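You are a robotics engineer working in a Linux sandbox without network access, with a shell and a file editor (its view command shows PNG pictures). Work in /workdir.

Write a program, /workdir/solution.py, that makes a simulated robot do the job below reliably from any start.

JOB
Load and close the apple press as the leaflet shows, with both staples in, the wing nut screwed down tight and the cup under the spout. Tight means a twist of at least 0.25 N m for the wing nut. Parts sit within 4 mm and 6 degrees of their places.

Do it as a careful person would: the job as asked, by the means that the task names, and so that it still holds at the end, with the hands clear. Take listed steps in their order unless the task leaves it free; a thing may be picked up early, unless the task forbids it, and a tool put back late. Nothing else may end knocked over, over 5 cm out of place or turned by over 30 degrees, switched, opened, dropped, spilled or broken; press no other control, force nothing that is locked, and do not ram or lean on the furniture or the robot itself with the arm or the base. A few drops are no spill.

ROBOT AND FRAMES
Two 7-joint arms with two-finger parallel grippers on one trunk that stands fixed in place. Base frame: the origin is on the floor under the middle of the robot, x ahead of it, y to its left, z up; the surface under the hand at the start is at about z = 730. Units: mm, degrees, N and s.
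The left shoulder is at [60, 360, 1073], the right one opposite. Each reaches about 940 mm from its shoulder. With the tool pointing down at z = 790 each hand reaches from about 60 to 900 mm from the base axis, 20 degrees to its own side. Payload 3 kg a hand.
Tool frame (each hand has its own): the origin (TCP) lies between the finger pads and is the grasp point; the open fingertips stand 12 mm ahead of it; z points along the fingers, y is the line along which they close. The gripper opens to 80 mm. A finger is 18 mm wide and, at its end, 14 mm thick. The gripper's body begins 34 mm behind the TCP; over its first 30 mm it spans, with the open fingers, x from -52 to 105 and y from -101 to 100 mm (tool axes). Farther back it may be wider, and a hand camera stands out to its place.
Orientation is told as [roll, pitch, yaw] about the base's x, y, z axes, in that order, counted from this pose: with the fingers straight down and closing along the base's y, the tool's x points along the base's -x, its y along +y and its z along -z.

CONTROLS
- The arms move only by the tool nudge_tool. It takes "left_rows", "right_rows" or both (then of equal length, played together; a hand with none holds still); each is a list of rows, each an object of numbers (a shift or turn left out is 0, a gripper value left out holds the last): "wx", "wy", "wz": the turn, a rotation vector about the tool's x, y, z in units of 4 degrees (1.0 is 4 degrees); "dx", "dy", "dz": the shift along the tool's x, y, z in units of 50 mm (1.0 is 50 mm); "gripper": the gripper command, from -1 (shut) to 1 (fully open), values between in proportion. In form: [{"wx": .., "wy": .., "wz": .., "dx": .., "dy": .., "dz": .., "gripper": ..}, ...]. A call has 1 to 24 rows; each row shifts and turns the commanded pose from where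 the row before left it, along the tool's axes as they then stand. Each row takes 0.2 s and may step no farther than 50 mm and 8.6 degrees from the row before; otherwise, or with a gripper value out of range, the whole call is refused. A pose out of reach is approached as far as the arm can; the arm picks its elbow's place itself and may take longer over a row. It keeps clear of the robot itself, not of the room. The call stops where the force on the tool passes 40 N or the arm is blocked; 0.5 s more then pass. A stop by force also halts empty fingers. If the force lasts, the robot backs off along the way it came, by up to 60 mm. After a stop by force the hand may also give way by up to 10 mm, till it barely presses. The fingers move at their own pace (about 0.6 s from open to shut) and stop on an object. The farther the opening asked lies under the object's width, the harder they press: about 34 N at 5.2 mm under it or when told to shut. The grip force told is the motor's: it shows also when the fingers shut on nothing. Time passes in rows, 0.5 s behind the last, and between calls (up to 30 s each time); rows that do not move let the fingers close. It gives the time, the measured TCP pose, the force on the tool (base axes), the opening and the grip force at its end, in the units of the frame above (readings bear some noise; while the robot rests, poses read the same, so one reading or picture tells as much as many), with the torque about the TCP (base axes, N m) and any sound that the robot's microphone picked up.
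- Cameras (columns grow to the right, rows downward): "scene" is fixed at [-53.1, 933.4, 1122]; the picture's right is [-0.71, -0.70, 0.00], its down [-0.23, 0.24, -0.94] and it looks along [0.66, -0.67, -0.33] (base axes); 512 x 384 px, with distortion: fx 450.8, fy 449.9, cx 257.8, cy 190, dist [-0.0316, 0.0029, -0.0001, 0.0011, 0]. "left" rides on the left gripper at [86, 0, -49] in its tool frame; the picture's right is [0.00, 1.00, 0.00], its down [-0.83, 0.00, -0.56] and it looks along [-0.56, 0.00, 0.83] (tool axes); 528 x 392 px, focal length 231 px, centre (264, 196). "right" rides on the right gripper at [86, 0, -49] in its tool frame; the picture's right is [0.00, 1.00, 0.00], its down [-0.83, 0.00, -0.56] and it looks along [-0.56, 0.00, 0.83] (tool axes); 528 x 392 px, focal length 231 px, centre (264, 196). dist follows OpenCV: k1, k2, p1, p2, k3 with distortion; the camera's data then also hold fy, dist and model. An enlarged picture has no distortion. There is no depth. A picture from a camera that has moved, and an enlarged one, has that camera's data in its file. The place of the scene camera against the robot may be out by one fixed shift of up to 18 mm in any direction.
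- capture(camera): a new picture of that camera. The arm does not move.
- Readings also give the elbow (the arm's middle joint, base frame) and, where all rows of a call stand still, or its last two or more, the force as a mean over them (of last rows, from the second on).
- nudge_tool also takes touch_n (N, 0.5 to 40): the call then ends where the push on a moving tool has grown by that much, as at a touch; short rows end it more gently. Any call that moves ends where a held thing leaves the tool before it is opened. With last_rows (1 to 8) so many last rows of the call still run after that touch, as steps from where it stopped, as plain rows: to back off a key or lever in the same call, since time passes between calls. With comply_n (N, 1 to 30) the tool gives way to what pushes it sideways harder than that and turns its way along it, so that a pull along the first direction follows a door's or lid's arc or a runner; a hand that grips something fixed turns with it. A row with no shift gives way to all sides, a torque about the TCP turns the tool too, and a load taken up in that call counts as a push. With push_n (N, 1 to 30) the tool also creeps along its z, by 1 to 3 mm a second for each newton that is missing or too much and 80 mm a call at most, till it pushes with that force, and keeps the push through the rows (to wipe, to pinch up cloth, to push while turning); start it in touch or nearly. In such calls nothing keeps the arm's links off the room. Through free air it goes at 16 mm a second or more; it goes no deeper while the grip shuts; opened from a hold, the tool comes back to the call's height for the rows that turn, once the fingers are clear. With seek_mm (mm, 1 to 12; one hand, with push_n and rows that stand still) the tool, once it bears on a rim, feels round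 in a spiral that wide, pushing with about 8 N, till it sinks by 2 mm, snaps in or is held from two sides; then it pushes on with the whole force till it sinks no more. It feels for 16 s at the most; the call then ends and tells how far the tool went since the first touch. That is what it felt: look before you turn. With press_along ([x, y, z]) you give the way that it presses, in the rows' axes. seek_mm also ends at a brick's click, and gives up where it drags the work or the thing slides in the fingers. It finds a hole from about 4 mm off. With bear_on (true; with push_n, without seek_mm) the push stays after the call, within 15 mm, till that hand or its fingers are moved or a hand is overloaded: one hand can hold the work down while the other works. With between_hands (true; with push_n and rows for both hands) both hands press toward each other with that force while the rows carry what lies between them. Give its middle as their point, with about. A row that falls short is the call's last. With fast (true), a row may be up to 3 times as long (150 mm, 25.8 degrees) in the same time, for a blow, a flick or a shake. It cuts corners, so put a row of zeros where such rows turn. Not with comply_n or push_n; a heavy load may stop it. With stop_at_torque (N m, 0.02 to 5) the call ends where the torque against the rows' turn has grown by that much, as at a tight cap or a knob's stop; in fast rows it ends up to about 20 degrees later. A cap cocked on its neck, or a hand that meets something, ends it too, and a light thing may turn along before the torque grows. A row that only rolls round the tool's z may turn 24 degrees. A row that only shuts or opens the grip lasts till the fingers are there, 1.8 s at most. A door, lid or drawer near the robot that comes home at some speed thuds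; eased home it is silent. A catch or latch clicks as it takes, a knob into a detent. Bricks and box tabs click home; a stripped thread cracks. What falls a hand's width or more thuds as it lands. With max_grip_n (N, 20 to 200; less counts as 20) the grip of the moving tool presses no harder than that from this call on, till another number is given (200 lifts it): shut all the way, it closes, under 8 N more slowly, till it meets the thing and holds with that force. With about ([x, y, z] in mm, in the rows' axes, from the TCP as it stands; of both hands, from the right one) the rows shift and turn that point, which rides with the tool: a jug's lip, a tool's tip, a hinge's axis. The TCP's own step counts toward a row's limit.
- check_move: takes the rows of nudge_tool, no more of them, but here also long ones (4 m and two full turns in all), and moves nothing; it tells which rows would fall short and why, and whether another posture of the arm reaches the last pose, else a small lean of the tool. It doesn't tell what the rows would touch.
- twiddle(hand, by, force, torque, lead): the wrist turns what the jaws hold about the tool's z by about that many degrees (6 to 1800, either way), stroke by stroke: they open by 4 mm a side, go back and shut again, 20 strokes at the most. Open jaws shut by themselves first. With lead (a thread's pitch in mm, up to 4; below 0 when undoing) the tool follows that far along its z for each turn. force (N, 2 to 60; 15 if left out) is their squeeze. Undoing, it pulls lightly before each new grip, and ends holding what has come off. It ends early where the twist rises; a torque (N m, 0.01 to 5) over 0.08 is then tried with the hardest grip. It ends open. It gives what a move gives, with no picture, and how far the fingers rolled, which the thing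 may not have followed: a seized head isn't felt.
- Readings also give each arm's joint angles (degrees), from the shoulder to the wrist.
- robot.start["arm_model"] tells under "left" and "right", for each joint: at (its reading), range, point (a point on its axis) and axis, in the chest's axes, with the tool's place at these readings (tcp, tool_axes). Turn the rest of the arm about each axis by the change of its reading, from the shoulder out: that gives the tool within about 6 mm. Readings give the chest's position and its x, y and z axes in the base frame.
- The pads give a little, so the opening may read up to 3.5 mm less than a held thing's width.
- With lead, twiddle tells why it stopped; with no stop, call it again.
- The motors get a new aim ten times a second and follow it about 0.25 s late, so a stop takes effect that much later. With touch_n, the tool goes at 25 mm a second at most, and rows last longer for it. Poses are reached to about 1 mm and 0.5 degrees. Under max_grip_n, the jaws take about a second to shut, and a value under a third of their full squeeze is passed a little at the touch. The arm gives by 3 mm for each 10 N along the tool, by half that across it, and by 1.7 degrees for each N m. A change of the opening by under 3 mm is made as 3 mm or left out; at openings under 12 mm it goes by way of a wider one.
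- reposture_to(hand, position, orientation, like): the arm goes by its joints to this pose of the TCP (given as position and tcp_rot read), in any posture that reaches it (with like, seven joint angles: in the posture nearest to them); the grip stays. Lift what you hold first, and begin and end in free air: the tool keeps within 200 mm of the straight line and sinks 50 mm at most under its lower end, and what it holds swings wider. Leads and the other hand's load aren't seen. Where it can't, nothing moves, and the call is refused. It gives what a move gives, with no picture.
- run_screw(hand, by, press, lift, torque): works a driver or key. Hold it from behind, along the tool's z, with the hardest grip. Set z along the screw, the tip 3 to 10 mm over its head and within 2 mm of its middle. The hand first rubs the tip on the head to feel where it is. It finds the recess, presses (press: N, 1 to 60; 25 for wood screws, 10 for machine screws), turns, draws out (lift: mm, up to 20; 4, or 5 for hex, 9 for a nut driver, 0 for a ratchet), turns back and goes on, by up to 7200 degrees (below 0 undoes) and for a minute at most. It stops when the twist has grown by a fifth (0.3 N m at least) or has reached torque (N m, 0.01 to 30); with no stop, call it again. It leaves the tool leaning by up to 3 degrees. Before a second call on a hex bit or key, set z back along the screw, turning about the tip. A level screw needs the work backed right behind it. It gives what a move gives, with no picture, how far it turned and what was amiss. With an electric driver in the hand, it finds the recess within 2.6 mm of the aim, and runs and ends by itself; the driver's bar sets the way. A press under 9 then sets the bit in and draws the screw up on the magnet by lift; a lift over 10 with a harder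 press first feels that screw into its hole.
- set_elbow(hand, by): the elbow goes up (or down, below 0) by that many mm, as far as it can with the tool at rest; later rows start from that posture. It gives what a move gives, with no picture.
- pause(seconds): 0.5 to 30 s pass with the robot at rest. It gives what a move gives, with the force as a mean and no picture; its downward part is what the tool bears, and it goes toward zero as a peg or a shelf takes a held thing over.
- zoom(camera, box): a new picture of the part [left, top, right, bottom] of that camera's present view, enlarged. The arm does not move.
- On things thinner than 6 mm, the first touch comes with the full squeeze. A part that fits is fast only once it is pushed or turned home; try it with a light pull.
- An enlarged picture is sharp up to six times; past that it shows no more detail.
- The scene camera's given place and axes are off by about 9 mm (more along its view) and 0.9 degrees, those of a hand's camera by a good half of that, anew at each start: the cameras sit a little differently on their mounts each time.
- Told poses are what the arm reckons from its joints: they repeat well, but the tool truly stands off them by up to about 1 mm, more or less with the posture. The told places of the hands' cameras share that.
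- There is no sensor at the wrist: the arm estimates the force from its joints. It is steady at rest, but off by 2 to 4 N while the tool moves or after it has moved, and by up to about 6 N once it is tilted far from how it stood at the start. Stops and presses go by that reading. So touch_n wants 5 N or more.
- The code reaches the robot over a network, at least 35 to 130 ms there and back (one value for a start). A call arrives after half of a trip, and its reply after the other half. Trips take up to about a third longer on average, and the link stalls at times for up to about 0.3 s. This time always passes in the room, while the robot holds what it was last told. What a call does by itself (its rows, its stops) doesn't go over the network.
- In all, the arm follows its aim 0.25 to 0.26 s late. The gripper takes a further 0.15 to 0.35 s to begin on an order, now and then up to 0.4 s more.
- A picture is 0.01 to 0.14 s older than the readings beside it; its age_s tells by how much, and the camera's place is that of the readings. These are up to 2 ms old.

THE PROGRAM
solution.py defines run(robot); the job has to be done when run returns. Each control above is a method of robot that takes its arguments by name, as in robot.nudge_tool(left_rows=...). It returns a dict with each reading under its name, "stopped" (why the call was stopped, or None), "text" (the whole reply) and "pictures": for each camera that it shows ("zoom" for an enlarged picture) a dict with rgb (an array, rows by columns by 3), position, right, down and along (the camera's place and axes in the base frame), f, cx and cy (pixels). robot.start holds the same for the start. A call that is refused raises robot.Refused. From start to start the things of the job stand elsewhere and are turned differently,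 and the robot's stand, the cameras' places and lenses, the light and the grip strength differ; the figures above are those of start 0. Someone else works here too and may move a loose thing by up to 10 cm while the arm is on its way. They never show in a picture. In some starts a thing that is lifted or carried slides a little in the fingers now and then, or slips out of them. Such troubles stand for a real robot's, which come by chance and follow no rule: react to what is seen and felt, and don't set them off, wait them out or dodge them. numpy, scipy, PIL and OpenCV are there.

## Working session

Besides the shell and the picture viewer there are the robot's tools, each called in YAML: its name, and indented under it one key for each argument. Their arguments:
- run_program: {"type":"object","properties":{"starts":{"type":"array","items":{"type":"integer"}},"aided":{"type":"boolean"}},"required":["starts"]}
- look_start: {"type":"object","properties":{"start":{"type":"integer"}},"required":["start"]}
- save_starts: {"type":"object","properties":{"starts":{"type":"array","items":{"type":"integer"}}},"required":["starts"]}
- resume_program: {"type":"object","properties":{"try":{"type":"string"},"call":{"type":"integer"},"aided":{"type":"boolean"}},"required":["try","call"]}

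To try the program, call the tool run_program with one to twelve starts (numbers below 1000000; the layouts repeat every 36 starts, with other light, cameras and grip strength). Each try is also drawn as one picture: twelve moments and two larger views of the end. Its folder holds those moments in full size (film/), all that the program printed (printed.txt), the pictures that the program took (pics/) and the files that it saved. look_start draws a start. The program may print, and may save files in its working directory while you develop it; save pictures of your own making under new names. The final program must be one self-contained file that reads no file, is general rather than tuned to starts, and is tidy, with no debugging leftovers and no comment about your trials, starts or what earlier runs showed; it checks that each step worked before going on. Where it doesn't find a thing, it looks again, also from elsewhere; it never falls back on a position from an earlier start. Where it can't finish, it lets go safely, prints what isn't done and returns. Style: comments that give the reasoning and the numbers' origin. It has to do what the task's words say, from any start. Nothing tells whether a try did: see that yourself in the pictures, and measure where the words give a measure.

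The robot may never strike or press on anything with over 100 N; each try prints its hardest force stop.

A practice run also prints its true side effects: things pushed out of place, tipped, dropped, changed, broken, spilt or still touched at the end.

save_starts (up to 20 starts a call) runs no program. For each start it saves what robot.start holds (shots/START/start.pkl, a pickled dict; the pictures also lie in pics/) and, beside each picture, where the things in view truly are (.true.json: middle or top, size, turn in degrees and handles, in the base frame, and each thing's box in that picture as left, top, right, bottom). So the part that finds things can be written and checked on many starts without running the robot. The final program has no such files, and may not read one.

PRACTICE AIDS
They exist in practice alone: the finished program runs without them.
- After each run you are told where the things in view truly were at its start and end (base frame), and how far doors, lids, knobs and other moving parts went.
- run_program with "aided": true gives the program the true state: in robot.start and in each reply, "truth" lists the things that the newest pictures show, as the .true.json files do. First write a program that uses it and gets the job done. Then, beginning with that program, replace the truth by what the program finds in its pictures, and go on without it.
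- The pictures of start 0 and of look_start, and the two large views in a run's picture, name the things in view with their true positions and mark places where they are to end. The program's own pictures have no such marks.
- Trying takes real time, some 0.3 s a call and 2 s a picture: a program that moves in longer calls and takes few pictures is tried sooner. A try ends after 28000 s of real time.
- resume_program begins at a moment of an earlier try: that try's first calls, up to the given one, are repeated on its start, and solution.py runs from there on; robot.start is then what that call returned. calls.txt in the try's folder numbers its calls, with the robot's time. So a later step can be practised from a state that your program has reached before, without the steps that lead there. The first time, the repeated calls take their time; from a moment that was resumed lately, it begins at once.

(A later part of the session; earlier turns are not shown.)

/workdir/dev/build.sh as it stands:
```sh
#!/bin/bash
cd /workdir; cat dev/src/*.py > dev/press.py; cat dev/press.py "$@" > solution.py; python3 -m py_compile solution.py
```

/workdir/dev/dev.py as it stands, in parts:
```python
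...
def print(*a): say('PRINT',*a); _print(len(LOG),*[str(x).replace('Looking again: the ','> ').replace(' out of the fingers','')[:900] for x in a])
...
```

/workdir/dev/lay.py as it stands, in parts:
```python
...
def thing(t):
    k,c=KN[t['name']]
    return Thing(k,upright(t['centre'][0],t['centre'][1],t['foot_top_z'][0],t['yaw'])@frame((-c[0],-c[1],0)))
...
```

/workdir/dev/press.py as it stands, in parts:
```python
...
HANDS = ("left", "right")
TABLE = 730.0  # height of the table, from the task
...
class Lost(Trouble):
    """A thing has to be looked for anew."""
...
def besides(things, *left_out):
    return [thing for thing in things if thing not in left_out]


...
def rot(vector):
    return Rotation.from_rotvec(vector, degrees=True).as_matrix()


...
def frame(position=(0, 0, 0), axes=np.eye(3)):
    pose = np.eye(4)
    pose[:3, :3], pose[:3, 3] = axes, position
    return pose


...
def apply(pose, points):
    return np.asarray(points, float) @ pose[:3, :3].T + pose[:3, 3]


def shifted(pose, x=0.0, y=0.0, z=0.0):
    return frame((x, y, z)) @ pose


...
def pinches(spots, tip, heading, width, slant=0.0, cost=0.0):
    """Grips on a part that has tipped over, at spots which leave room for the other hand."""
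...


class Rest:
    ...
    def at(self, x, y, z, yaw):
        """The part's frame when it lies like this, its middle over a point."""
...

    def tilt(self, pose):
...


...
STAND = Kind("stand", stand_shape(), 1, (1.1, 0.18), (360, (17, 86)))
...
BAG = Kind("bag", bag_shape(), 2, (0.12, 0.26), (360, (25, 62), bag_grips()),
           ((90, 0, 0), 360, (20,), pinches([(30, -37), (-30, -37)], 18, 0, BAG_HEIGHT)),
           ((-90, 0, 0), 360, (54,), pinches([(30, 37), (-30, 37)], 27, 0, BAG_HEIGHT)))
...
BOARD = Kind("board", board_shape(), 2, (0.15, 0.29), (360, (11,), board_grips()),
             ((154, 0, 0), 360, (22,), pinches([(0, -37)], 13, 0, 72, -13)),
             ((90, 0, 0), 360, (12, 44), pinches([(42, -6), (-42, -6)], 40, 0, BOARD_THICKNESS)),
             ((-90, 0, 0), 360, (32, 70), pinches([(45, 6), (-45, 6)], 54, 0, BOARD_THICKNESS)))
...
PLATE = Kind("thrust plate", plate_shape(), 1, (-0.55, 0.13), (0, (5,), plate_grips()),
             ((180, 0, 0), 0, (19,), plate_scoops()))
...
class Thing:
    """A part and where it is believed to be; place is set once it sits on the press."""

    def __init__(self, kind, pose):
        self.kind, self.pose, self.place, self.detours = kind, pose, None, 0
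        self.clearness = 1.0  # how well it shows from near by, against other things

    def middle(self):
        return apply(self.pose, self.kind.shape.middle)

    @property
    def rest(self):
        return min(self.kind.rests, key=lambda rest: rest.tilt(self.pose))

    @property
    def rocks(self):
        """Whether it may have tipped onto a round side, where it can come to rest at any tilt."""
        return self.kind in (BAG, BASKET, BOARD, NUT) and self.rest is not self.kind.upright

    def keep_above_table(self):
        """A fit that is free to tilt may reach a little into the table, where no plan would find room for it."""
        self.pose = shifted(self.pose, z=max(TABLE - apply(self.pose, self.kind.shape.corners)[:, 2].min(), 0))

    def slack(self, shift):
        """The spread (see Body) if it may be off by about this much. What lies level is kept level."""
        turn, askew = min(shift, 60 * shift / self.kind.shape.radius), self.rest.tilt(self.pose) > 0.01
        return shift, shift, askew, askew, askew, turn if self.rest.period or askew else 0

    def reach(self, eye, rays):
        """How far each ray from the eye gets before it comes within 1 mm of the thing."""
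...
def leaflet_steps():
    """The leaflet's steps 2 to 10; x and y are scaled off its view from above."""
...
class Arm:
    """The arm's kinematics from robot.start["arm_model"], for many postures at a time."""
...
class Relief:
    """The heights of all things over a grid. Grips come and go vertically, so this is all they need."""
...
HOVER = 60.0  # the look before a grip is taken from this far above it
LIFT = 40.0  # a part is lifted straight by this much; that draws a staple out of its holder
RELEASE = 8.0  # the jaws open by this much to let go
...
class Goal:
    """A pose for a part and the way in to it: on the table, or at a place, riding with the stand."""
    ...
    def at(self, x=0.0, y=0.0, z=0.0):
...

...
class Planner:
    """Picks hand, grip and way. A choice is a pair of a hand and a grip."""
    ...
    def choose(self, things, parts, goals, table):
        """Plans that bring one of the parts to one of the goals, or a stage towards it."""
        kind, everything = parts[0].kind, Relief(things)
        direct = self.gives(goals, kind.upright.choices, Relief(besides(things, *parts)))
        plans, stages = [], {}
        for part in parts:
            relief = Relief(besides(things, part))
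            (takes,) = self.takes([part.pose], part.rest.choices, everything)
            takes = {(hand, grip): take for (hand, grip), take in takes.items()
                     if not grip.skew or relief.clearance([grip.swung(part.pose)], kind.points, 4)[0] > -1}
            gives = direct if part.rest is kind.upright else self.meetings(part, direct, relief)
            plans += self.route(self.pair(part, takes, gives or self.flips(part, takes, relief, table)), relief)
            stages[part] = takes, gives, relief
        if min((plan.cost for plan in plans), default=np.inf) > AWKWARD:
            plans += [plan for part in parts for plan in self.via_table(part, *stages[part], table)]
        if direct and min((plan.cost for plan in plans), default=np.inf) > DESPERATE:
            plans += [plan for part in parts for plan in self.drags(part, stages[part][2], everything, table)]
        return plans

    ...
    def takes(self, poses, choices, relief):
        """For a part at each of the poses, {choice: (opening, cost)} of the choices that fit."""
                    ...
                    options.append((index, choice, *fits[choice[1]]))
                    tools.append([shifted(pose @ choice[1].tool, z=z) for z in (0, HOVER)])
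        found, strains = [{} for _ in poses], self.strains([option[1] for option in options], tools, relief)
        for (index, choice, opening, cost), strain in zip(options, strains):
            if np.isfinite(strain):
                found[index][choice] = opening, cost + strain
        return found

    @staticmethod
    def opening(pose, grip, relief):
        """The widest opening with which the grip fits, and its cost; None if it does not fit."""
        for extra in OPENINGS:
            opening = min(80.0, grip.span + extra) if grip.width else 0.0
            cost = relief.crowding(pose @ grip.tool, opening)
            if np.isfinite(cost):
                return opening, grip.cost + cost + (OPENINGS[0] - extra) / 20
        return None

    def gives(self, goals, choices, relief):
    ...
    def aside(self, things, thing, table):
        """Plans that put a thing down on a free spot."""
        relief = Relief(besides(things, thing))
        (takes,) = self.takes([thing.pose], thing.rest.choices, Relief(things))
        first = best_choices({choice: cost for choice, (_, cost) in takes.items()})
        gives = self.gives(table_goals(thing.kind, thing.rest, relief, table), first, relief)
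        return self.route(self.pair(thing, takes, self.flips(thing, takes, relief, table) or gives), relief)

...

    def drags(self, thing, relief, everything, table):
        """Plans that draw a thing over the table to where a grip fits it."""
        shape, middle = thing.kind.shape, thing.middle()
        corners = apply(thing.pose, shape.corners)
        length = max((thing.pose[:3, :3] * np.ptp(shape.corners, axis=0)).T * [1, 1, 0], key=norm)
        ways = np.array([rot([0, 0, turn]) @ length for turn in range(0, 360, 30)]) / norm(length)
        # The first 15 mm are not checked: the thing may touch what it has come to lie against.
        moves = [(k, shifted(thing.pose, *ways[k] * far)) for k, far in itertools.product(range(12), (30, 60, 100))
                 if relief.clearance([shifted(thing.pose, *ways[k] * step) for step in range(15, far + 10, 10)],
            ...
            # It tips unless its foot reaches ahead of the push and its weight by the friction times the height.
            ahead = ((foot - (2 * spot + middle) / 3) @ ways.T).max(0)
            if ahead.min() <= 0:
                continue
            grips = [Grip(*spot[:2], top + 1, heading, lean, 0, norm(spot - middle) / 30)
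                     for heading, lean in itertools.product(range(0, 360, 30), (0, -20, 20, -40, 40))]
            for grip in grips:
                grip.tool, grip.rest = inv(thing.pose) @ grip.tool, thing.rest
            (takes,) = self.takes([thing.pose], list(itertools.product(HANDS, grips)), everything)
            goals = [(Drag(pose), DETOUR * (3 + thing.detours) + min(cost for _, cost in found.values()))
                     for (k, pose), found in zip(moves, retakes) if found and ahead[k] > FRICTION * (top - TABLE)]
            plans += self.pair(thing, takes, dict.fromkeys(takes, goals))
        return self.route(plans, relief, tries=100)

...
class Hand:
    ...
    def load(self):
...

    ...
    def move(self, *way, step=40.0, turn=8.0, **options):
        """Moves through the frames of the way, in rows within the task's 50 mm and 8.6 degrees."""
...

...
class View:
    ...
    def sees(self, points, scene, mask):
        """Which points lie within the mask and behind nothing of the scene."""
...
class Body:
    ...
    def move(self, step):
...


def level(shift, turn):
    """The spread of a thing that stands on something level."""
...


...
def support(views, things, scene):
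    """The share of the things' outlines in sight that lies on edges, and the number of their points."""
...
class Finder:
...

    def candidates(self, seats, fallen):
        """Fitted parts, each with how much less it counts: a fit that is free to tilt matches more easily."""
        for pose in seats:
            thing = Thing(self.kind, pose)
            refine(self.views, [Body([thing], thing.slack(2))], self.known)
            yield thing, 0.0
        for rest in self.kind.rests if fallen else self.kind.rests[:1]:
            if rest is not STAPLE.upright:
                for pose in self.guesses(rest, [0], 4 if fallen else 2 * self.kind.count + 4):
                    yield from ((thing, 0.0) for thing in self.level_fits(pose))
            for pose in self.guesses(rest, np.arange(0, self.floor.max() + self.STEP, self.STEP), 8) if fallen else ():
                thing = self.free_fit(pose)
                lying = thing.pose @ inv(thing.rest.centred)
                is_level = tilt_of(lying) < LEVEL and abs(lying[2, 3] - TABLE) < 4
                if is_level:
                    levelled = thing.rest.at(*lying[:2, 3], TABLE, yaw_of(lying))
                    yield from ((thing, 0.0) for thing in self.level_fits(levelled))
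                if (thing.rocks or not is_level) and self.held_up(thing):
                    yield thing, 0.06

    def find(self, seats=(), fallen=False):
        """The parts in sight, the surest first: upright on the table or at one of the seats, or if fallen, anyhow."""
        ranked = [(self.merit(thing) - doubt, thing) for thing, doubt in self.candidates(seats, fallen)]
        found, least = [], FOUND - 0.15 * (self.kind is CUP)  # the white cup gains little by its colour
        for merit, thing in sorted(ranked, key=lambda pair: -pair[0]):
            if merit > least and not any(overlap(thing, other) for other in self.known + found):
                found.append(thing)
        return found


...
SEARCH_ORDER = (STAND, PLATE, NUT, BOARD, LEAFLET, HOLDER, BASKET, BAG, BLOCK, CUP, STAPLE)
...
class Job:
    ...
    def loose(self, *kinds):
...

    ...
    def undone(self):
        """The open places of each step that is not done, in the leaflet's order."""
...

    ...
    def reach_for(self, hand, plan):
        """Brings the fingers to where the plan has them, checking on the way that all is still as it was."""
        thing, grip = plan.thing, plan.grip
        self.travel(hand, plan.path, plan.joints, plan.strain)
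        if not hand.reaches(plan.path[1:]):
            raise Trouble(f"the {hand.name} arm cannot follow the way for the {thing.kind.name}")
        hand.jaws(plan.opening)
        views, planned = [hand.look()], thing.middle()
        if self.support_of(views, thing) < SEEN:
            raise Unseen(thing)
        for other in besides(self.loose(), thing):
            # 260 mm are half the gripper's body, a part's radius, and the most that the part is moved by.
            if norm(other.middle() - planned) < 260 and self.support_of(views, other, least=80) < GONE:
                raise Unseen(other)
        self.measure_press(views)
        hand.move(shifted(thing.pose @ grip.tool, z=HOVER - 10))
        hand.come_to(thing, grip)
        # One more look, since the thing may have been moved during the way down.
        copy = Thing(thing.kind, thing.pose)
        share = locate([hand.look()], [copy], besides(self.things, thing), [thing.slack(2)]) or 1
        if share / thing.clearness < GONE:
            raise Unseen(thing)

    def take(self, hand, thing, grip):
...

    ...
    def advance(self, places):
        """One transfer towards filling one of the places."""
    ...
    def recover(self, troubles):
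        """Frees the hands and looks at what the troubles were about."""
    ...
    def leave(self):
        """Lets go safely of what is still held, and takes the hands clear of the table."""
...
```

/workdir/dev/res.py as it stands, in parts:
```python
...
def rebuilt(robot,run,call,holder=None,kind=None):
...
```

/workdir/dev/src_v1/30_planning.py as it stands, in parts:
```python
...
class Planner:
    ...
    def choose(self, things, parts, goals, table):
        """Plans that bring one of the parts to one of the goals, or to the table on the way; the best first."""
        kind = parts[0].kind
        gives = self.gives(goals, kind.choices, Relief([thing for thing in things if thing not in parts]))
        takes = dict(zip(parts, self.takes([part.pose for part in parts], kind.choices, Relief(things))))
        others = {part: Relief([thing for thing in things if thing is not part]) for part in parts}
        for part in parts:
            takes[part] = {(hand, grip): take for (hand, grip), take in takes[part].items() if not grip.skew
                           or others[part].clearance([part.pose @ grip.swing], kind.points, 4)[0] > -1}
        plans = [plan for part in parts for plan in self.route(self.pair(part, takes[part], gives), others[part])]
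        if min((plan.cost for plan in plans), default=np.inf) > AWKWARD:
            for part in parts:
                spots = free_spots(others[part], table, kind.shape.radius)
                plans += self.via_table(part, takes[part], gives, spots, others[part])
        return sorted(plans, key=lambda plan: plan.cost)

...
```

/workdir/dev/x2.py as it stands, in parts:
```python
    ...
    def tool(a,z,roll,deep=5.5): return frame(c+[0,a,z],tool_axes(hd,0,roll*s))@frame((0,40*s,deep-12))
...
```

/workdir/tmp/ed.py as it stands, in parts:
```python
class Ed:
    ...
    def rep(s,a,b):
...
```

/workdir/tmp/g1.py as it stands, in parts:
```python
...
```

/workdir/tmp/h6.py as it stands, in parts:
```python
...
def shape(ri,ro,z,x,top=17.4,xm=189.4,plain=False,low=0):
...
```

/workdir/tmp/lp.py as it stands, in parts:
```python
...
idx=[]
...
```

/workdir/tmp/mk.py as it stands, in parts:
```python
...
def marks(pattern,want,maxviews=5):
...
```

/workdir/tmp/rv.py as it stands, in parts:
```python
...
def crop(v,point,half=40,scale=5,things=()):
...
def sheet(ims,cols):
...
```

```bash
cd /workdir; export OMP_NUM_THREADS=1 OPENBLAS_NUM_THREADS=1; cat > tmp/st8.py <<'E'
import sys,pickle,time; sys.path.insert(0,'/workdir/dev')
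from press import *
np.set_printoptions(precision=1,suppress=True)
KINDS={k.name:k for k in SEARCH_ORDER}
def state(run,after):
    LOG,NOTES,model,MARKS=pickle.load(open(f'/workdir/runs/{run}/log.pkl','rb'))
    note=[n for n in NOTES if n[0]>after][0]; th=[]
    for name,pose,placed in note[6]:
        t=Thing(KINDS[name],pose); t.place=placed or None; th.append(t)
    rd={}
    for _,_,d in LOG[:5]: rd.update(d)
    rd['arm_model']=model
    return th,MARKS[-1][4],Planner({h:Arm(rd,h) for h in HANDS})
E
cat > tmp/t2.py <<'E'
from st8 import *
th,table,pl=state('051_start305',90)
stand=[t for t in th if t.kind is STAND][0]
for t in th:
    if t.kind is BAG: print(t.middle(),t.kind.rests.index(t.rest),t.rest.tilt(t.pose),apply(inv(stand.pose),t.middle()))
bag=min([t for t in th if t.kind is BAG],key=lambda t:norm(t.middle()-[474,161,844]))
print((inv(stand.pose)@bag.pose).round(2).tolist())
every,others=Relief(th),Relief(besides(th,bag))
for name,rel in (('all',every),('others',others)):
    (takes,)=pl.takes([bag.pose],bag.rest.choices,rel); print(name,len(takes),[(h,g.lean,g.roll,g.skew,round(g.tool[0,3]),np.round(v,1)) for (h,g),v in takes.items()][:12])
E
cd tmp; python3 t2.py
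```

```text
[869.4 539.6 767.2] 0 1.2074182697257333e-06 [-423.4 -394.7   37.3]
[473.6 161.  843.7] 1 12.421018539119467 [  1.7 -49.2 113.7]
[[1.0, 0.01, 0.02, 0.28], [0.03, -0.21, -0.98, -3.57], [-0.01, 0.98, -0.22, 79.42], [0.0, 0.0, 0.0, 1.0]]
all 0 []
others 57 [('left', 0, 0, -25, 30, array([80. ,  3.2])), ('left', 20, 0, 0, 30, array([80. ,  1.1])), ('left', 20, 0, -25, 30, array([80.,  3.])), ('left', 20, -18, 0, 30, array([80. ,  2.9])), ('left', 40, 0, 0, 30, array([80. ,  2.1])), ('left', 40, -18, 0, 30, array([80. ,  3.8])), ('left', 0, 0, -25, 30, array([80. ,  1.9])), ('left', 0, 0, -45, 30, array([80.,  4.])), ('left', -20, 0, 0, 30, array([80. ,  1.1])), ('left', -20, 0, -25, 30, array([80. ,  2.9])), ('left', -20, 0, -45, 30, array([80. ,  3.7])), ('left', -20, 18, 0, 30, array([80. ,  2.9]))]
```

```bash
cd /workdir; export OMP_NUM_THREADS=1 OPENBLAS_NUM_THREADS=1; cat > tmp/t3.py <<'E'
from mk import *
from rv import crop,sheet
for run,n,name,make,seats,truth in marks('051_start309',['wing nut'],maxviews=30):
    tr=[x for x in truth if x['name']=='wing nut']; print(n,len(tr),tr[:1])
    fi=make(); p=tr[0]['centre']; stand=[t for t in fi.known if t.kind is STAND][0]; print(apply(inv(stand.pose),p).round(1))
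    if n==625: ims=[]
    ims+=[crop(v,p,45,3) for v in fi.views if v.sees(np.array([p],float),[],v.free)[0]]
sheet(ims[:20],5)
E
cd tmp; python3 t3.py
```

```text
625 4 [{'name': 'wing nut', 'centre': [464.0, 137.0, 782.0], 'size': [116.0, 36.0, 30.0], 'yaw': 110.0, 'tilt': 63, 'foot_top_z': [722.0, 843.0]}]
[ -6.1 119.9  52. ]
670 10 [{'name': 'wing nut', 'centre': [464.0, 137.0, 782.0], 'size': [116.0, 36.0, 30.0], 'yaw': 110.0, 'tilt': 63, 'foot_top_z': [722.0, 843.0]}]
[ -5.7 119.6  52. ]
708 18 [{'name': 'wing nut', 'centre': [464.0, 137.0, 782.0], 'size': [116.0, 36.0, 30.0], 'yaw': 110.0, 'tilt': 63, 'foot_top_z': [722.0, 843.0]}]
[ -5.7 119.7  52. ]
```

View /workdir/tmp/a.png

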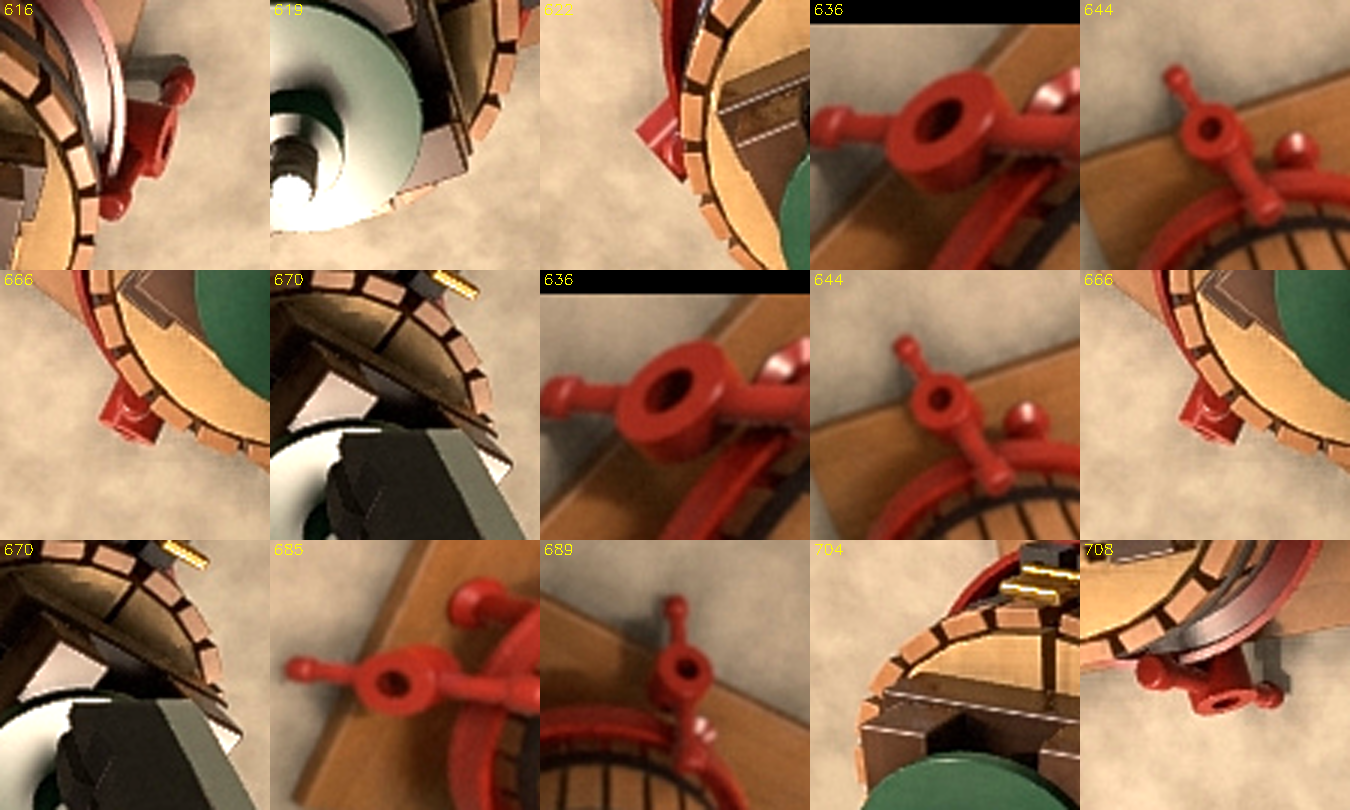

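```bash
cd /workdir; export OMP_NUM_THREADS=1 OPENBLAS_NUM_THREADS=1; cat tmp/ed.py; cat > tmp/edit1.py <<'E'
from ed import Ed
e=Ed('20')
e.rep('''             ((154, 0, 0), 360, (22,), pinches([(0, -37)], 13, 0, 72, -13)),
''','''             # A finger has to keep out of the notch for the screw, 20 mm wide, in the middle of the straight edge.
             ((154, 0, 0), 360, (22,), pinches([(21, -36.6), (-21, -36.6)], 13, 0, 70.5, -13)),
''')
e.rep('''    @property
    def rocks(self):
''','''    @property
    def up(self):
        """The direction that would be vertical if it lay level."""
        return (self.pose @ inv(self.rest.frame))[:3, 2]

    @property
    def askew(self):
        return self.rest.tilt(self.pose) > 0.01

    @property
    def rocks(self):
''')
e.rep('''        turn, askew = min(shift, 60 * shift / self.kind.shape.radius), self.rest.tilt(self.pose) > 0.01
''','''        turn, askew = min(shift, 60 * shift / self.kind.shape.radius), self.askew
''')
e=Ed('30')
e.rep('''        kind, everything = parts[0].kind, Relief(things)
''','''        kind = parts[0].kind
''')
e.rep('''            (takes,) = self.takes([part.pose], part.rest.choices, everything)
            takes = {(hand, grip): take for (hand, grip), take in takes.items()
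''','''            takes = {(hand, grip): take for (hand, grip), take in self.takes_of(part, part.rest.choices, things).items()
''')
e.rep('''self.drags(part, stages[part][2], everything, table)]''','''self.drags(part, things, stages[part][2], table)]''')
e.rep('''    @staticmethod
    def opening(pose, grip, relief):
''','''    def takes_of(self, part, choices, things):
        """Like takes, for a part where it lies. If that is askew, the hand comes in along the part's own vertical."""
        if not part.askew:
            return self.takes([part.pose], choices, Relief(things))[0]
        alone = Thing(part.kind, part.rest.at(0, 0, TABLE + 200, 0))
        own = Relief([alone])
        choices = [choice for choice in choices if self.opening(alone.pose, choice[1], own)]
        poses = [shifted(part.pose, *far * part.up) for far in np.linspace(0, APPROACH, 4)]
        takes, *above = self.takes(poses, choices, Relief(besides(things, part)))
        return {choice: take for choice, take in takes.items()
                if all(choice in others and others[choice][0] >= take[0] for others in above)}

    @staticmethod
    def opening(pose, grip, relief):
''')
e.rep('''        (takes,) = self.takes([thing.pose], thing.rest.choices, Relief(things))
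''','''        takes = self.takes_of(thing, thing.rest.choices, things)
''')
e.rep('''    def drags(self, thing, relief, everything, table):''','''    def drags(self, thing, things, relief, table):''')
e.rep('''            (takes,) = self.takes([thing.pose], list(itertools.product(HANDS, grips)), everything)
''','''            takes = self.takes_of(thing, list(itertools.product(HANDS, grips)), things)
''')
e.rep('''LIFT = 40.0  #''','''APPROACH = 50.0  # and the hand feels its way in from this far
LIFT = 40.0  #''')
e=Ed('50')
e.rep('''    def candidates(self, seats, fallen):
''','''    def face_up(self, thing):
        """A board or the plate also fits upside down, its handle or hub then hidden. The face with more edges is up."""
        def evidence(candidate):
            share, count = support(self.views, [candidate], self.known)
            return (share - 0.25) * count  # a handle's outline has a support of 0.5 or so, bare wood of under 0.1

        if self.kind not in (BOARD, PLATE) or thing.rest is not self.kind.rests[1]:
            return thing
        over = frame((0, 0, 2 * self.kind.shape.solids[0].middle[2]), rot([0, 180, 0]))
        return max(thing, Thing(self.kind, thing.pose @ over), key=evidence)

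    def candidates(self, seats, fallen):
''')
e.rep('''                found.append(thing)
''','''                found.append(self.face_up(thing))
''')
e=Ed('60')
e.rep('''        hand.move(shifted(thing.pose @ grip.tool, z=HOVER - 10))
''','''        hand.move(shifted(thing.pose @ grip.tool, *APPROACH * thing.up))
''')
E
cd tmp; python3 edit1.py; cd ..; ./dev/build.sh; awk 'length>120' dev/press.py; cat >> tmp/t2.py <<'E'
t=time.time(); goals=[Goal(p,pl_,stand) for pl_ in leaflet_steps()[0] for p in pl_.poses()]
plans=pl.choose(th,[bag],goals,table); print(len(plans),[(p.hand,p.grip.lean,round(p.cost,1),type(p.goal).__name__) for p in sorted(plans,key=lambda p:p.cost)[:6]],time.time()-t)
E
cd tmp; python3 t2.py | tail -1; python3 g1.py
```

```text
class Ed:
    def __init__(s,n):
        import glob; s.p=glob.glob(f'/workdir/dev/src/{n}*.py')[0] if n[0].isdigit() else n; s.s=open(s.p).read()
    def rep(s,a,b):
        assert s.s.count(a)==1,(s.s.count(a),a); s.s=s.s.replace(a,b); s.save(); return s
    def cut(s,a,b,new):
        i=s.s.index(a); j=s.s.index(b,i) if b else len(s.s); s.s=s.s[:i]+new+s.s[j:]; s.save(); return s
    def save(s): open(s.p,'w').write(s.s)
52 [('right', -20, np.float64(3.6), 'Meeting'), ('right', -20, np.float64(3.6), 'Meeting'), ('right', 20, np.float64(3.8), 'Meeting'), ('right', 20, np.float64(3.8), 'Meeting'), ('right', -20, np.float64(3.9), 'Meeting'), ('right', -20, np.float64(3.9), 'Meeting')] 2.163229465484619
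wing nut 1 lean 40 w [-7.5  7.9] told 11 y axis [-0. -0.  1.] at [33.    3.98 18.  ]
wing nut 1 lean 40 w [-43.6  43.6] told 36 y axis [-1.  0. -0.] at [0.   3.98 1.  ]
wing nut 2 lean 40 w [-7.8  7.8] told 11 y axis [-0.  1.  0.] at [33.   -0.   13.02]
```

```bash
cd /workdir; cat dev/res.py dev/x3.py dev/cfg5.py; for s in 305 306 302 308; do echo $s; grep -n "DROPPED\|look around" runs/051_start$s/dev.txt | tail -40 | awk '/DROPPED/{l=$0} END{print l}'; done
```

```text
# resume with the job's state rebuilt from a logged try (DEV ONLY)
def rebuilt(robot,run,call,holder=None,kind=None):
    L,N,model,M=pickle.load(open(f'/workdir/runs/{run}/log.pkl','rb'))
    KINDS={k.name:k for k in SEARCH_ORDER}; rd={}
    for _,_,d in L[:call]: rd.update(d)
    rd.update(robot.start); rd['arm_model']=model; link=LogLink(robot); link.readings=rd
    JOB[0]=job=DevJob(link); job.table=[m for m in M if m[0]<=call][-1][4]
    for n in N:
        if n[0]<=call: c=job.hands[n[1]].camera; c.pose,c.tint=n[4],n[5]; last=n
    job.things=[Thing(KINDS[a],b) for a,b,c in last[6]]
    for t,(a,b,c) in zip(job.things,last[6]):
        if c: t.place=min((p for s in job.steps for p in s if p.kind is t.kind),key=lambda p:_Job.misfit(job,t,p))
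    if holder:
        h=job.hands[holder]; assert last[1]==holder
        h.thing=min(job.loose(kind),key=lambda t:norm(t.middle()-last[2][:3,3])); h.held=inv(last[2])@h.thing.pose
        h.grip=min((g for _,g in kind.upright.choices),key=lambda g:sum(apart(g.tool,inv(h.held)))); h.check_hold()
    return job
_repo=Hand.reposture
def reposture(self,goal,joints):
    try: _repo(self,goal,joints); print('repo ok',f1(goal[:3,3],0),f1(joints,0),f1(self.joints,0))
    except Refusal: print('repo REFUSED from',f1(self.pose[:3,3],0),f1(self.joints,0),'to',f1(goal[:3,3],0),f1(joints,0)); raise
Hand.reposture=reposture
def run(robot):
    job=rebuilt(robot,*STATE); hand=job.hands[STATE[2]]
    try: TEST(job,hand)
    except Exception: print(traceback.format_exc()[-700:])
STATE=('047_start324',823,'right',BOARD)
def TEST(job,hand):
    for k in range(5):
        try: print(job.set_down(hand),f1(hand.aims[-1].middle(),0)); break
        except Trouble as t: print(t,f1(hand.aims[-1].middle(),0))
    job.leave()
TIPS={'staple':[2,0,2],'board':[2,0,3]}
def tip_plans(pl,things,parts,rest,table):
    plans=[]
    for part in parts:
        kind=part.kind; relief=Relief(besides(things,part)); up=kind.upright
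        (takes,)=pl.takes([part.pose],[c for c in up.choices if c[1].exact],Relief(things))
        direct=pl.gives(table_goals(kind,rest,relief,table,8),[c for c in rest.choices if c[1].exact],relief)
        kind.upright=rest; pl.opening=lambda *a:True
        try: gives=pl.meetings(part,direct,relief)
        finally: kind.upright=up; del pl.opening
        plans+=pl.route(pl.pair(part,takes,gives),relief)
    return plans
def _advance(self,places):
    kind=places[0].kind; todo=TIPS.get(kind.name); parts=self.loose(kind)
    if todo and all(p.rest is kind.upright for p in parts):
        k=todo.pop(0)
        if todo and todo[0]==0: todo.pop(0)
        plans=tip_plans(self.planner,self.things,parts,kind.rests[k],self.table)
        if plans:
            plan=min(plans,key=lambda p:p.cost); self.transfer(plan); raise Lost(plan.thing,f'was TIPPED to {k}')
        print('no tip plan',kind.name,k)
    tipped=[p for p in parts if p.rest is not kind.upright]
    if tipped:
        print('rest',kind.rests.index(tipped[0].rest),kind.name)
        keep=self.loose; self.loose=lambda *k:[t for t in keep(*k) if not k or t in tipped or t.kind is not kind]
        try: return _Job.advance(self,places)
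        finally: del self.loose
    return _Job.advance(self,places)
DevJob.advance=_advance
305
9:66 PRINT Looking again: the bag was DROPPED.
306
224:545 PRINT Looking again: the board was DROPPED.
302
255:647 PRINT Looking again: the board was DROPPED.
308
226:566 PRINT Looking again: the board was DROPPED.
```

```bash
cd /workdir; cat > dev/x4.py <<'E'

# go on with the job from the moment after an injected drop, till that kind of part is done
CASES=[('051_start305',66,'left',BAG),('051_start306',545,None,BOARD),('051_start302',647,None,BOARD),('051_start308',674,None,BOARD)]
def run(robot):
    def off(case):
        L=pickle.load(open(f'/workdir/runs/{case[0]}/log.pkl','rb'))[0]; d=L[case[1]-1][2]
        return sum(norm(np.subtract(d[k],robot.start[k])) for k in ('left_position','right_position'))
    name,call,_,kind=min(CASES,key=off); job=rebuilt(robot,name,call)
    N=pickle.load(open(f'/workdir/runs/{name}/log.pkl','rb'))[1]; last=[n for n in N if n[0]<=call][-1]; hand=job.hands[last[1]]
    thing=min(job.loose(kind),key=lambda t:norm(t.middle()-last[2][:3,3])); thing.pose=hand.pose@inv(last[2])@thing.pose
    troubles=[Lost(thing,'was dropped')]
    try:
        for _ in range(14):
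            places=job.undone()[0]
            if places[0].kind is not kind: break
            try: job.recover(troubles) if troubles else job.advance(places)
            except Trouble as t: print(t); troubles.append(t)
        print('next',job.undone()[0][0].kind.name); job.leave()
    except Exception: print(traceback.format_exc()[-900:])
    open('dev.txt','w').write('\n'.join(LINES)+'\n'); pickle.dump((LOG,NOTES,None,MARKS),open('log.pkl','wb'))
E
./dev/build.sh dev/dev.py dev/res.py dev/x4.py; sed -n 1,14p runs/051_start305/dev.txt | cut -c1-140
```

```text
2 survey
46 missing []
46 == bag rest 0 left lean -25 roll 0.0 skew 0 cost 1.6 place [781.0, 222.0, 767.0] grip [26.0, 42.0, 61.0] t 78.0
51      loc bag 0.8 168 by [0.4, 0.2, 0.0] 0.3 err [-0.5, -0.5, 0.2] -0.2 tilt 0.0/0
51      loc stand 0.66 219 by [-0.3, 0.1, -0.0] 0.0 err [-1.2, -0.9, -0.3] -0.1 tilt 0.0/0
57      loc bag 0.5 194 by [0.2, 0.2, 0.0] 0.2 err [-0.3, -0.3, 0.2] -0.0 tilt 0.0/0
58      grasp left w 56.0 of 55.0 off 1.1 F [1.6, 1.3, 0.2]
60      held bag 0.62 179 by [0.5, 0.9, -0.4] 0.3 err [-0.1, -0.8, 0.6] 0.5 tilt 0.2/0
66 PRINT Looking again: the bag was DROPPED.
69 look around bag [472.0, 202.0, 872.0]
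87      loc stand 0.72 1503 by [0.6, -0.3, -0.0] 0.3 err [-0.7, -1.2, -0.3] -0.4 tilt 0.0/0
87    find bag 101 s [(np.float64(1.18), 1, [474.0, 161.0, 844.0], 'err [-0.4, -1.0, 0.9] 179.8 tilt 102.4/77'), (np.float64(0.84), 1, [547.
87 missing []
87 PRINT Looking again: no grip brings the bag to where it has to go.
```

resume_program:
  try: "051_start305"
  call: 66
  aided: true

```text
start 305: the program ran to its end; ended at 175 s after 21 calls; force stops 0; side effects: none; picture: runs/052_start305/film.png
truly, at the start (base frame, mm): press stand middle [440.0, 110.0, 854.0], turned -175.0 degrees; basket half middle [451.0, 368.0, 774.0], turned -136.0 degrees; pomace bag middle [782.0, 223.0, 767.0], turned 82.0 degrees; press board middle [660.0, -121.0, 744.0], turned -91.0 degrees; basket staple middle [666.0, 563.0, 764.0], turned -66.0 degrees; press block middle [340.0, -86.0, 741.0], turned 95.0 degrees; press block middle [440.0, -311.0, 741.0], turned -88.0 degrees; basket half middle [630.0, 371.0, 774.0], turned -98.0 degrees; pomace bag middle [869.0, 540.0, 767.0], turned 123.0 degrees; press board middle [749.0, -137.0, 744.0], turned -90.0 degrees; basket staple middle [610.0, 537.0, 764.0], turned -66.0 degrees; press block middle [564.0, -93.0, 741.0], turned -37.0 degrees; press block middle [389.0, -145.0, 741.0], turned -89.0 degrees; thrust plate middle [673.0, 59.0, 740.0], turned 9.0 degrees; juice cup middle [534.0, 672.0, 752.0], turned -129.0 degrees; wing nut middle [654.0, -340.0, 745.0], turned -61.0 degrees
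truly, at the end (base frame, mm): press stand middle [440.0, 110.0, 854.0], turned -175.0 degrees; basket half middle [451.0, 368.0, 774.0], turned -136.0 degrees; pomace bag middle [474.0, 162.0, 844.0], turned 6.0 degrees; press board middle [660.0, -121.0, 744.0], turned -91.0 degrees; basket staple middle [666.0, 563.0, 764.0], turned -66.0 degrees; press block middle [340.0, -86.0, 741.0], turned 95.0 degrees; press block middle [440.0, -311.0, 741.0], turned -88.0 degrees; basket half middle [630.0, 371.0, 774.0], turned -98.0 degrees; pomace bag middle [869.0, 540.0, 767.0], turned 123.0 degrees; press board middle [749.0, -137.0, 744.0], turned -90.0 degrees; basket staple middle [610.0, 537.0, 764.0], turned -66.0 degrees; press block middle [564.0, -93.0, 741.0], turned -37.0 degrees; press block middle [389.0, -145.0, 741.0], turned -89.0 degrees; thrust plate middle [673.0, 59.0, 740.0], turned 9.0 degrees; juice cup middle [534.0, 672.0, 752.0], turned -129.0 degrees; wing nut middle [654.0, -340.0, 745.0], turned -61.0 degrees
21 on.py", line 2078, in find
    found = finder.find(seats, fallen and bool(kind.upright.choices))  # only what is carried can fall
  File "solution.py", line 2579, in find
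    t=time.time(); r=_find(self,seats,fallen)
                     ~~~~~^^^^^^^^^^^^^^^^^^^
  File "solution.py", line 1869, in find
    ranked = [(self.merit(thing) - doubt, thing) for thing, doubt in self.candidates(seats, fallen)]
               ~~~~~~~~~~^^^^^^^
  File "solution.py", line 1828, in merit
    colours = np.concatenate([sample(view.likeness(self.kind), seen) for view, seen in zip(self.views, pixels)])
                                     ~~~~~~~~~~~~~^^^^^^^^^^^
  File "solution.py", line 1568, in likeness
    tint = (self.tints - self.camera.tint) @ np.complex64([1, 1j]) / complex(*kind.tint)
            ~~~~~~~~~~~^~~~~~~~~~~~~~~~~~
TypeError: unsupported operand type(s) for -: 'float' and 'NoneType'
```

```bash
cd /workdir; python3 - <<'E'
import sys; sys.path.insert(0,'tmp')
from ed import Ed
Ed('/workdir/dev/res.py').rep("        if n[0]<=call: c=job.hands[n[1]].camera; c.pose,c.tint=n[4],n[5]; last=n\n","        c=job.hands[n[1]].camera; c.pose,c.tint=n[4],n[5]\n        if n[0]<=call: last=n\n")
E
./dev/build.sh dev/dev.py dev/res.py dev/x4.py
```

```text
(no output)
```

resume_program:
  try: "051_start305"
  call: 66
  aided: true

```text
start 305: the program ran to its end; ended at 521 s after 217 calls; force stops 0; side effects: none; picture: runs/053_start305/film.png
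truly, at the start (base frame, mm): press stand middle [440.0, 110.0, 854.0], turned -175.0 degrees; basket half middle [451.0, 368.0, 774.0], turned -136.0 degrees; pomace bag middle [782.0, 223.0, 767.0], turned 82.0 degrees; press board middle [660.0, -121.0, 744.0], turned -91.0 degrees; basket staple middle [666.0, 563.0, 764.0], turned -66.0 degrees; press block middle [340.0, -86.0, 741.0], turned 95.0 degrees; press block middle [440.0, -311.0, 741.0], turned -88.0 degrees; basket half middle [630.0, 371.0, 774.0], turned -98.0 degrees; pomace bag middle [869.0, 540.0, 767.0], turned 123.0 degrees; press board middle [749.0, -137.0, 744.0], turned -90.0 degrees; basket staple middle [610.0, 537.0, 764.0], turned -66.0 degrees; press block middle [564.0, -93.0, 741.0], turned -37.0 degrees; press block middle [389.0, -145.0, 741.0], turned -89.0 degrees; thrust plate middle [673.0, 59.0, 740.0], turned 9.0 degrees; juice cup middle [534.0, 672.0, 752.0], turned -129.0 degrees; wing nut middle [654.0, -340.0, 745.0], turned -61.0 degrees
truly, at the end (base frame, mm): press stand middle [440.0, 109.0, 854.0], turned -175.0 degrees; basket half middle [451.0, 368.0, 774.0], turned -136.0 degrees; pomace bag middle [476.0, 155.0, 847.0], turned -174.0 degrees; press board middle [660.0, -121.0, 744.0], turned -91.0 degrees; basket staple middle [666.0, 563.0, 764.0], turned -66.0 degrees; press block middle [340.0, -86.0, 741.0], turned 95.0 degrees; press block middle [440.0, -311.0, 741.0], turned -88.0 degrees; basket half middle [630.0, 371.0, 774.0], turned -98.0 degrees; pomace bag middle [483.0, 69.0, 847.0], turned -176.0 degrees; press board middle [749.0, -137.0, 744.0], turned -90.0 degrees; basket staple middle [610.0, 537.0, 764.0], turned -66.0 degrees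; press block middle [564.0, -93.0, 741.0], turned -37.0 degrees; press block middle [389.0, -145.0, 741.0], turned -89.0 degrees; thrust plate middle [673.0, 59.0, 740.0], turned 9.0 degrees; juice cup middle [534.0, 672.0, 752.0], turned -129.0 degrees; wing nut middle [654.0, -340.0, 745.0], turned -61.0 degrees
26 repo ok [496.0, 167.0, 1088.0] [15.0, -5.0, 1.0, 121.0, 20.0, 79.0, -167.0] [17.0, -5.0, -1.0, 121.0, 20.0, 78.0, -167.0]
41 the bag does not lie in the fingers as it was gripped
151 repo ok [630.0, 459.0, 1088.0] [-20.0, -2.0, 5.0, 124.0, 36.0, 46.0, -79.0] [-22.0, -2.0, 7.0, 125.0, 36.0, 46.0, -79.0]
211 next basket half
216 repo ok [270.0, 620.0, 1088.0] [-46.0, -40.0, -5.0, 153.0, -3.0, 67.0, -78.0] [-44.0, -40.0, -7.0, 153.0, -5.0, 67.0, -77.0]
```

```bash
cd /workdir; cut -c1-170 runs/053_start305/dev.txt | head -50
```

```text
3 look around bag [473.0, 201.0, 877.0]
21      loc stand 0.72 1506 by [0.6, -0.3, -0.0] 0.2 err [-0.6, -1.2, -0.3] -0.3 tilt 0.0/0
21    find bag 28 s [(np.float64(1.17), 1, [474.0, 161.0, 844.0], 'err [-0.3, -0.5, 0.1] 179.6 tilt 103.9/76'), (np.float64(0.83), 1, [547.0, 158.0, 759.0], 'err [72.7, -
21 missing []
21 == bag rest 1 left lean -20 roll 0 skew 0 cost 4.0 MEET z315 lean 25 place [474.0, 161.0, 844.0] grip [-30.0, 47.0, 37.0] t 174.5
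26       reposture left 
26 PRINT repo ok [496.0, 167.0, 1088.0] [15.0, -5.0, 1.0, 121.0, 20.0, 79.0, -167.0] [17.0, -5.0, -1.0, 121.0, 20.0, 78.0, -167.0]
32      loc bag 0.77 146 by [0.5, 0.3, 0.6] 0.9 err [0.2, -0.2, 0.7] -179.3 tilt 103.6/76
32      loc bag 0.77 145 by [0.2, -0.0, 0.1] 0.7 err [0.4, -0.2, 0.9] -178.4 tilt 103.6/76
32      loc stand 0.72 198 by [-0.1, 0.1, -0.0] 0.0 err [-0.8, -1.1, -0.3] -0.3 tilt 0.0/0
38      loc bag 0.56 114 by [-2.0, 0.1, -0.3] 0.4 err [-1.8, -0.2, 0.4] -179.0 tilt 103.4/76
39      grasp left w 74.1 of 74.0 off 1.1 F [0.8, 0.8, 1.9]
41      held bag 0.38 181 by [-0.7, -0.4, -0.3] 0.4 err [-0.5, -0.8, 1.1] -179.2 tilt 103.6/76
41 PRINT the bag does not lie in the fingers as it was gripped
50      lower True [1.1, 0.9, 1.1] w 74.1 F [0.1, 0.5, 0.0]
58 look around bag [690.0, 210.0, 759.0]
82      loc stand 0.69 783 by [-0.0, -0.5, -0.0] 0.2 err [-0.8, -0.6, -0.3] -0.5 tilt 0.0/0
82 missing []
82 == bag rest 1 left lean 0 roll 0 skew 0 cost 4.6 MEET z326 lean 25 place [691.0, 211.0, 759.0] grip [-30.0, 44.0, 37.0] t 296.0
89      loc bag 0.7 211 by [0.8, -0.1, 0.0] 0.0 err [0.4, -0.5, 0.1] -179.4 tilt 90.0/90
89      loc bag 0.72 210 by [0.2, -0.1, -0.4] 0.7 err [0.6, -0.6, -0.3] -179.9 tilt 89.4/90
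89      loc stand None 0 by [0.0, 0.0, 0.0] 0.0 err [-0.8, -0.6, -0.3] -0.5 tilt 0.0/0
95      loc bag 0.42 227 by [-0.3, -0.3, 0.0] 1.1 err [0.0, -0.8, 0.1] 179.5 tilt 90.0/90
96      grasp left w 74.2 of 74.0 off 1.1 F [-2.1, 1.3, 3.7]
98      held bag 0.62 229 by [0.2, -0.4, 0.7] 0.6 err [0.2, -0.1, 0.9] -178.6 tilt 90.2/90
104      held bag 0.47 226 by [-0.4, -0.6, 0.2] 0.7 err [-0.3, 0.2, 0.9] 171.2 tilt 44.7/136
110      held bag 0.57 230 by [-0.7, 0.4, -0.3] 0.8 err [0.6, -0.0, 0.7] 169.8 tilt 44.8/136
112      loc bag 0.75 132 by [-2.1, 0.3, -0.9] 0.9 err [-1.6, 1.1, -0.6] 169.9 tilt 45.0/136
114      loc bag 0.86 195 by [0.0, -0.4, -1.6] 1.3 err [0.6, 0.2, -1.3] 169.9 tilt 45.8/136
119      grasp right w 55.9 of 55.0 off 1.2 F [0.3, -0.8, 1.9]
127      held bag 0.79 199 by [0.7, -0.3, 0.3] 0.2 err [1.0, 0.0, -0.9] 169.8 tilt 45.7/136
134      held bag 0.86 195 by [1.4, 0.5, -1.3] 1.7 err [1.9, -0.1, 0.4] 178.8 tilt 1.6/175
134      loc stand 0.82 148 by [1.3, 0.6, -0.0] 0.0 err [0.5, 0.0, -0.3] -0.5 tilt 0.0/0
136      held bag 0.86 195 by [-0.1, -0.4, 0.2] 0.1 err [1.9, -0.1, 0.2] 178.8 tilt 0.3/177
136      loc stand 0.89 177 by [0.1, -0.3, -0.0] 0.0 err [0.6, -0.3, -0.3] -0.5 tilt 0.0/0
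141      lower True [0.7, -0.3, -0.2] w 55.8 F [1.1, -1.4, 0.1]
146      loc stand 0.87 684 by [-0.2, 0.1, -0.0] 0.0 err [0.3, -0.2, -0.3] -0.5 tilt 0.0/0
146      loc bag 0.86 405 by [0.1, -1.4, -0.0] 1.1 err [1.1, -0.6, 0.2] 179.6 tilt 0.0/180
146      loc bag 0.9 403 by [-0.0, 0.0, -0.2] 1.6 err [1.0, -0.6, 0.0] 179.2 tilt 1.5/180
146      misfit bag 0.56
146      loc bag 0.86 405 by [-0.0, -0.0, -0.0] 0.0 err [1.1, -0.6, 0.2] 179.6 tilt 0.0/180
146      loc bag 0.9 403 by [-0.0, 0.0, -0.2] 1.6 err [1.0, -0.6, 0.0] 179.2 tilt 1.5/180
146      misfit bag 0.56
146 == bag rest 0 left lean -30 roll 0 skew 15 cost 5.8 TABLE [869.0, 540.0, 767.0] grip [0.0, 44.0, 69.0] t 389.3
151       reposture left 
151 PRINT repo ok [630.0, 459.0, 1088.0] [-20.0, -2.0, 5.0, 124.0, 36.0, 46.0, -79.0] [-22.0, -2.0, 7.0, 125.0, 36.0, 46.0, -79.0]
155      loc bag 0.86 151 by [-0.7, 0.4, 0.0] 1.0 err [-0.5, -0.1, 0.2] -0.3 tilt 0.0/0
155      loc stand None 0 by [0.0, 0.0, 0.0] 0.0 err [0.3, -0.2, -0.3] -0.5 tilt 0.0/0
161      loc bag 0.46 227 by [0.2, -0.1, 0.0] 0.8 err [-0.2, -0.2, 0.2] 0.5 tilt 0.0/0
162      grasp left w 60.8 of 58.0 off 0.8 F [0.5, 0.3, 2.2]
```

resume_program:
  try: "051_start308"
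  call: 674
  aided: true

```text
start 308: the program ran to its end; ended at 1416 s after 85 calls; force stops 0; side effects: ap board1 was dropped, not set down; ap bag0 was dropped, not set down; ap bag1 was dropped, not set down; picture: runs/054_start308/film.png
truly, at the start (base frame, mm): press stand middle [435.0, 143.0, 854.0], turned -16.0 degrees; basket half middle [454.0, 382.0, 774.0], turned -7.0 degrees; pomace bag middle [775.0, 429.0, 767.0], turned 0.0 degrees; press board middle [594.0, -105.0, 744.0], turned -106.0 degrees; basket staple middle [526.0, 508.0, 764.0], turned -82.0 degrees; press block middle [458.0, -90.0, 741.0], turned -100.0 degrees; press block middle [329.0, -115.0, 741.0], turned -56.0 degrees; basket half middle [748.0, 163.0, 774.0], turned -134.0 degrees; pomace bag middle [864.0, 561.0, 767.0], turned -157.0 degrees; press board middle [742.0, -135.0, 744.0], turned -108.0 degrees; basket staple middle [465.0, 499.0, 764.0], turned -82.0 degrees; press block middle [445.0, -402.0, 741.0], turned -129.0 degrees; press block middle [571.0, -480.0, 741.0], turned -104.0 degrees; thrust plate middle [615.0, -300.0, 740.0], turned -98.0 degrees; juice cup middle [514.0, 680.0, 752.0], turned -95.0 degrees; wing nut middle [766.0, -354.0, 745.0], turned -70.0 degrees
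truly, at the end (base frame, mm): press stand middle [435.0, 143.0, 854.0], turned -16.0 degrees; basket half middle [408.0, 196.0, 850.0], turned -16.0 degrees; pomace bag middle [384.0, 111.0, 847.0], turned -16.0 degrees; press board middle [386.0, 117.0, 898.0], turned 165.0 degrees; basket staple middle [305.0, 179.0, 880.0], turned -15.0 degrees; press block middle [454.0, -90.0, 741.0], turned -101.0 degrees; press block middle [329.0, -115.0, 741.0], turned -56.0 degrees; basket half middle [386.0, 111.0, 850.0], turned 164.0 degrees; press board middle [406.0, 189.0, 898.0], turned -16.0 degrees; basket staple middle [488.0, 128.0, 880.0], turned 164.0 degrees; press block middle [445.0, -402.0, 741.0], turned -129.0 degrees; press block middle [571.0, -480.0, 741.0], turned -104.0 degrees; thrust plate middle [615.0, -300.0, 740.0], turned -98.0 degrees; juice cup middle [514.0, 680.0, 752.0], turned -95.0 degrees; wing nut middle [766.0, -354.0, 745.0], turned -70.0 degrees
63 repo ok [299.0, 24.0, 1088.0] [57.0, -5.0, 3.0, 120.0, -4.0, 85.0, -13.0] [60.0, -5.0, 0.0, 120.0, -5.0, 85.0, -13.0]
79 next block
```

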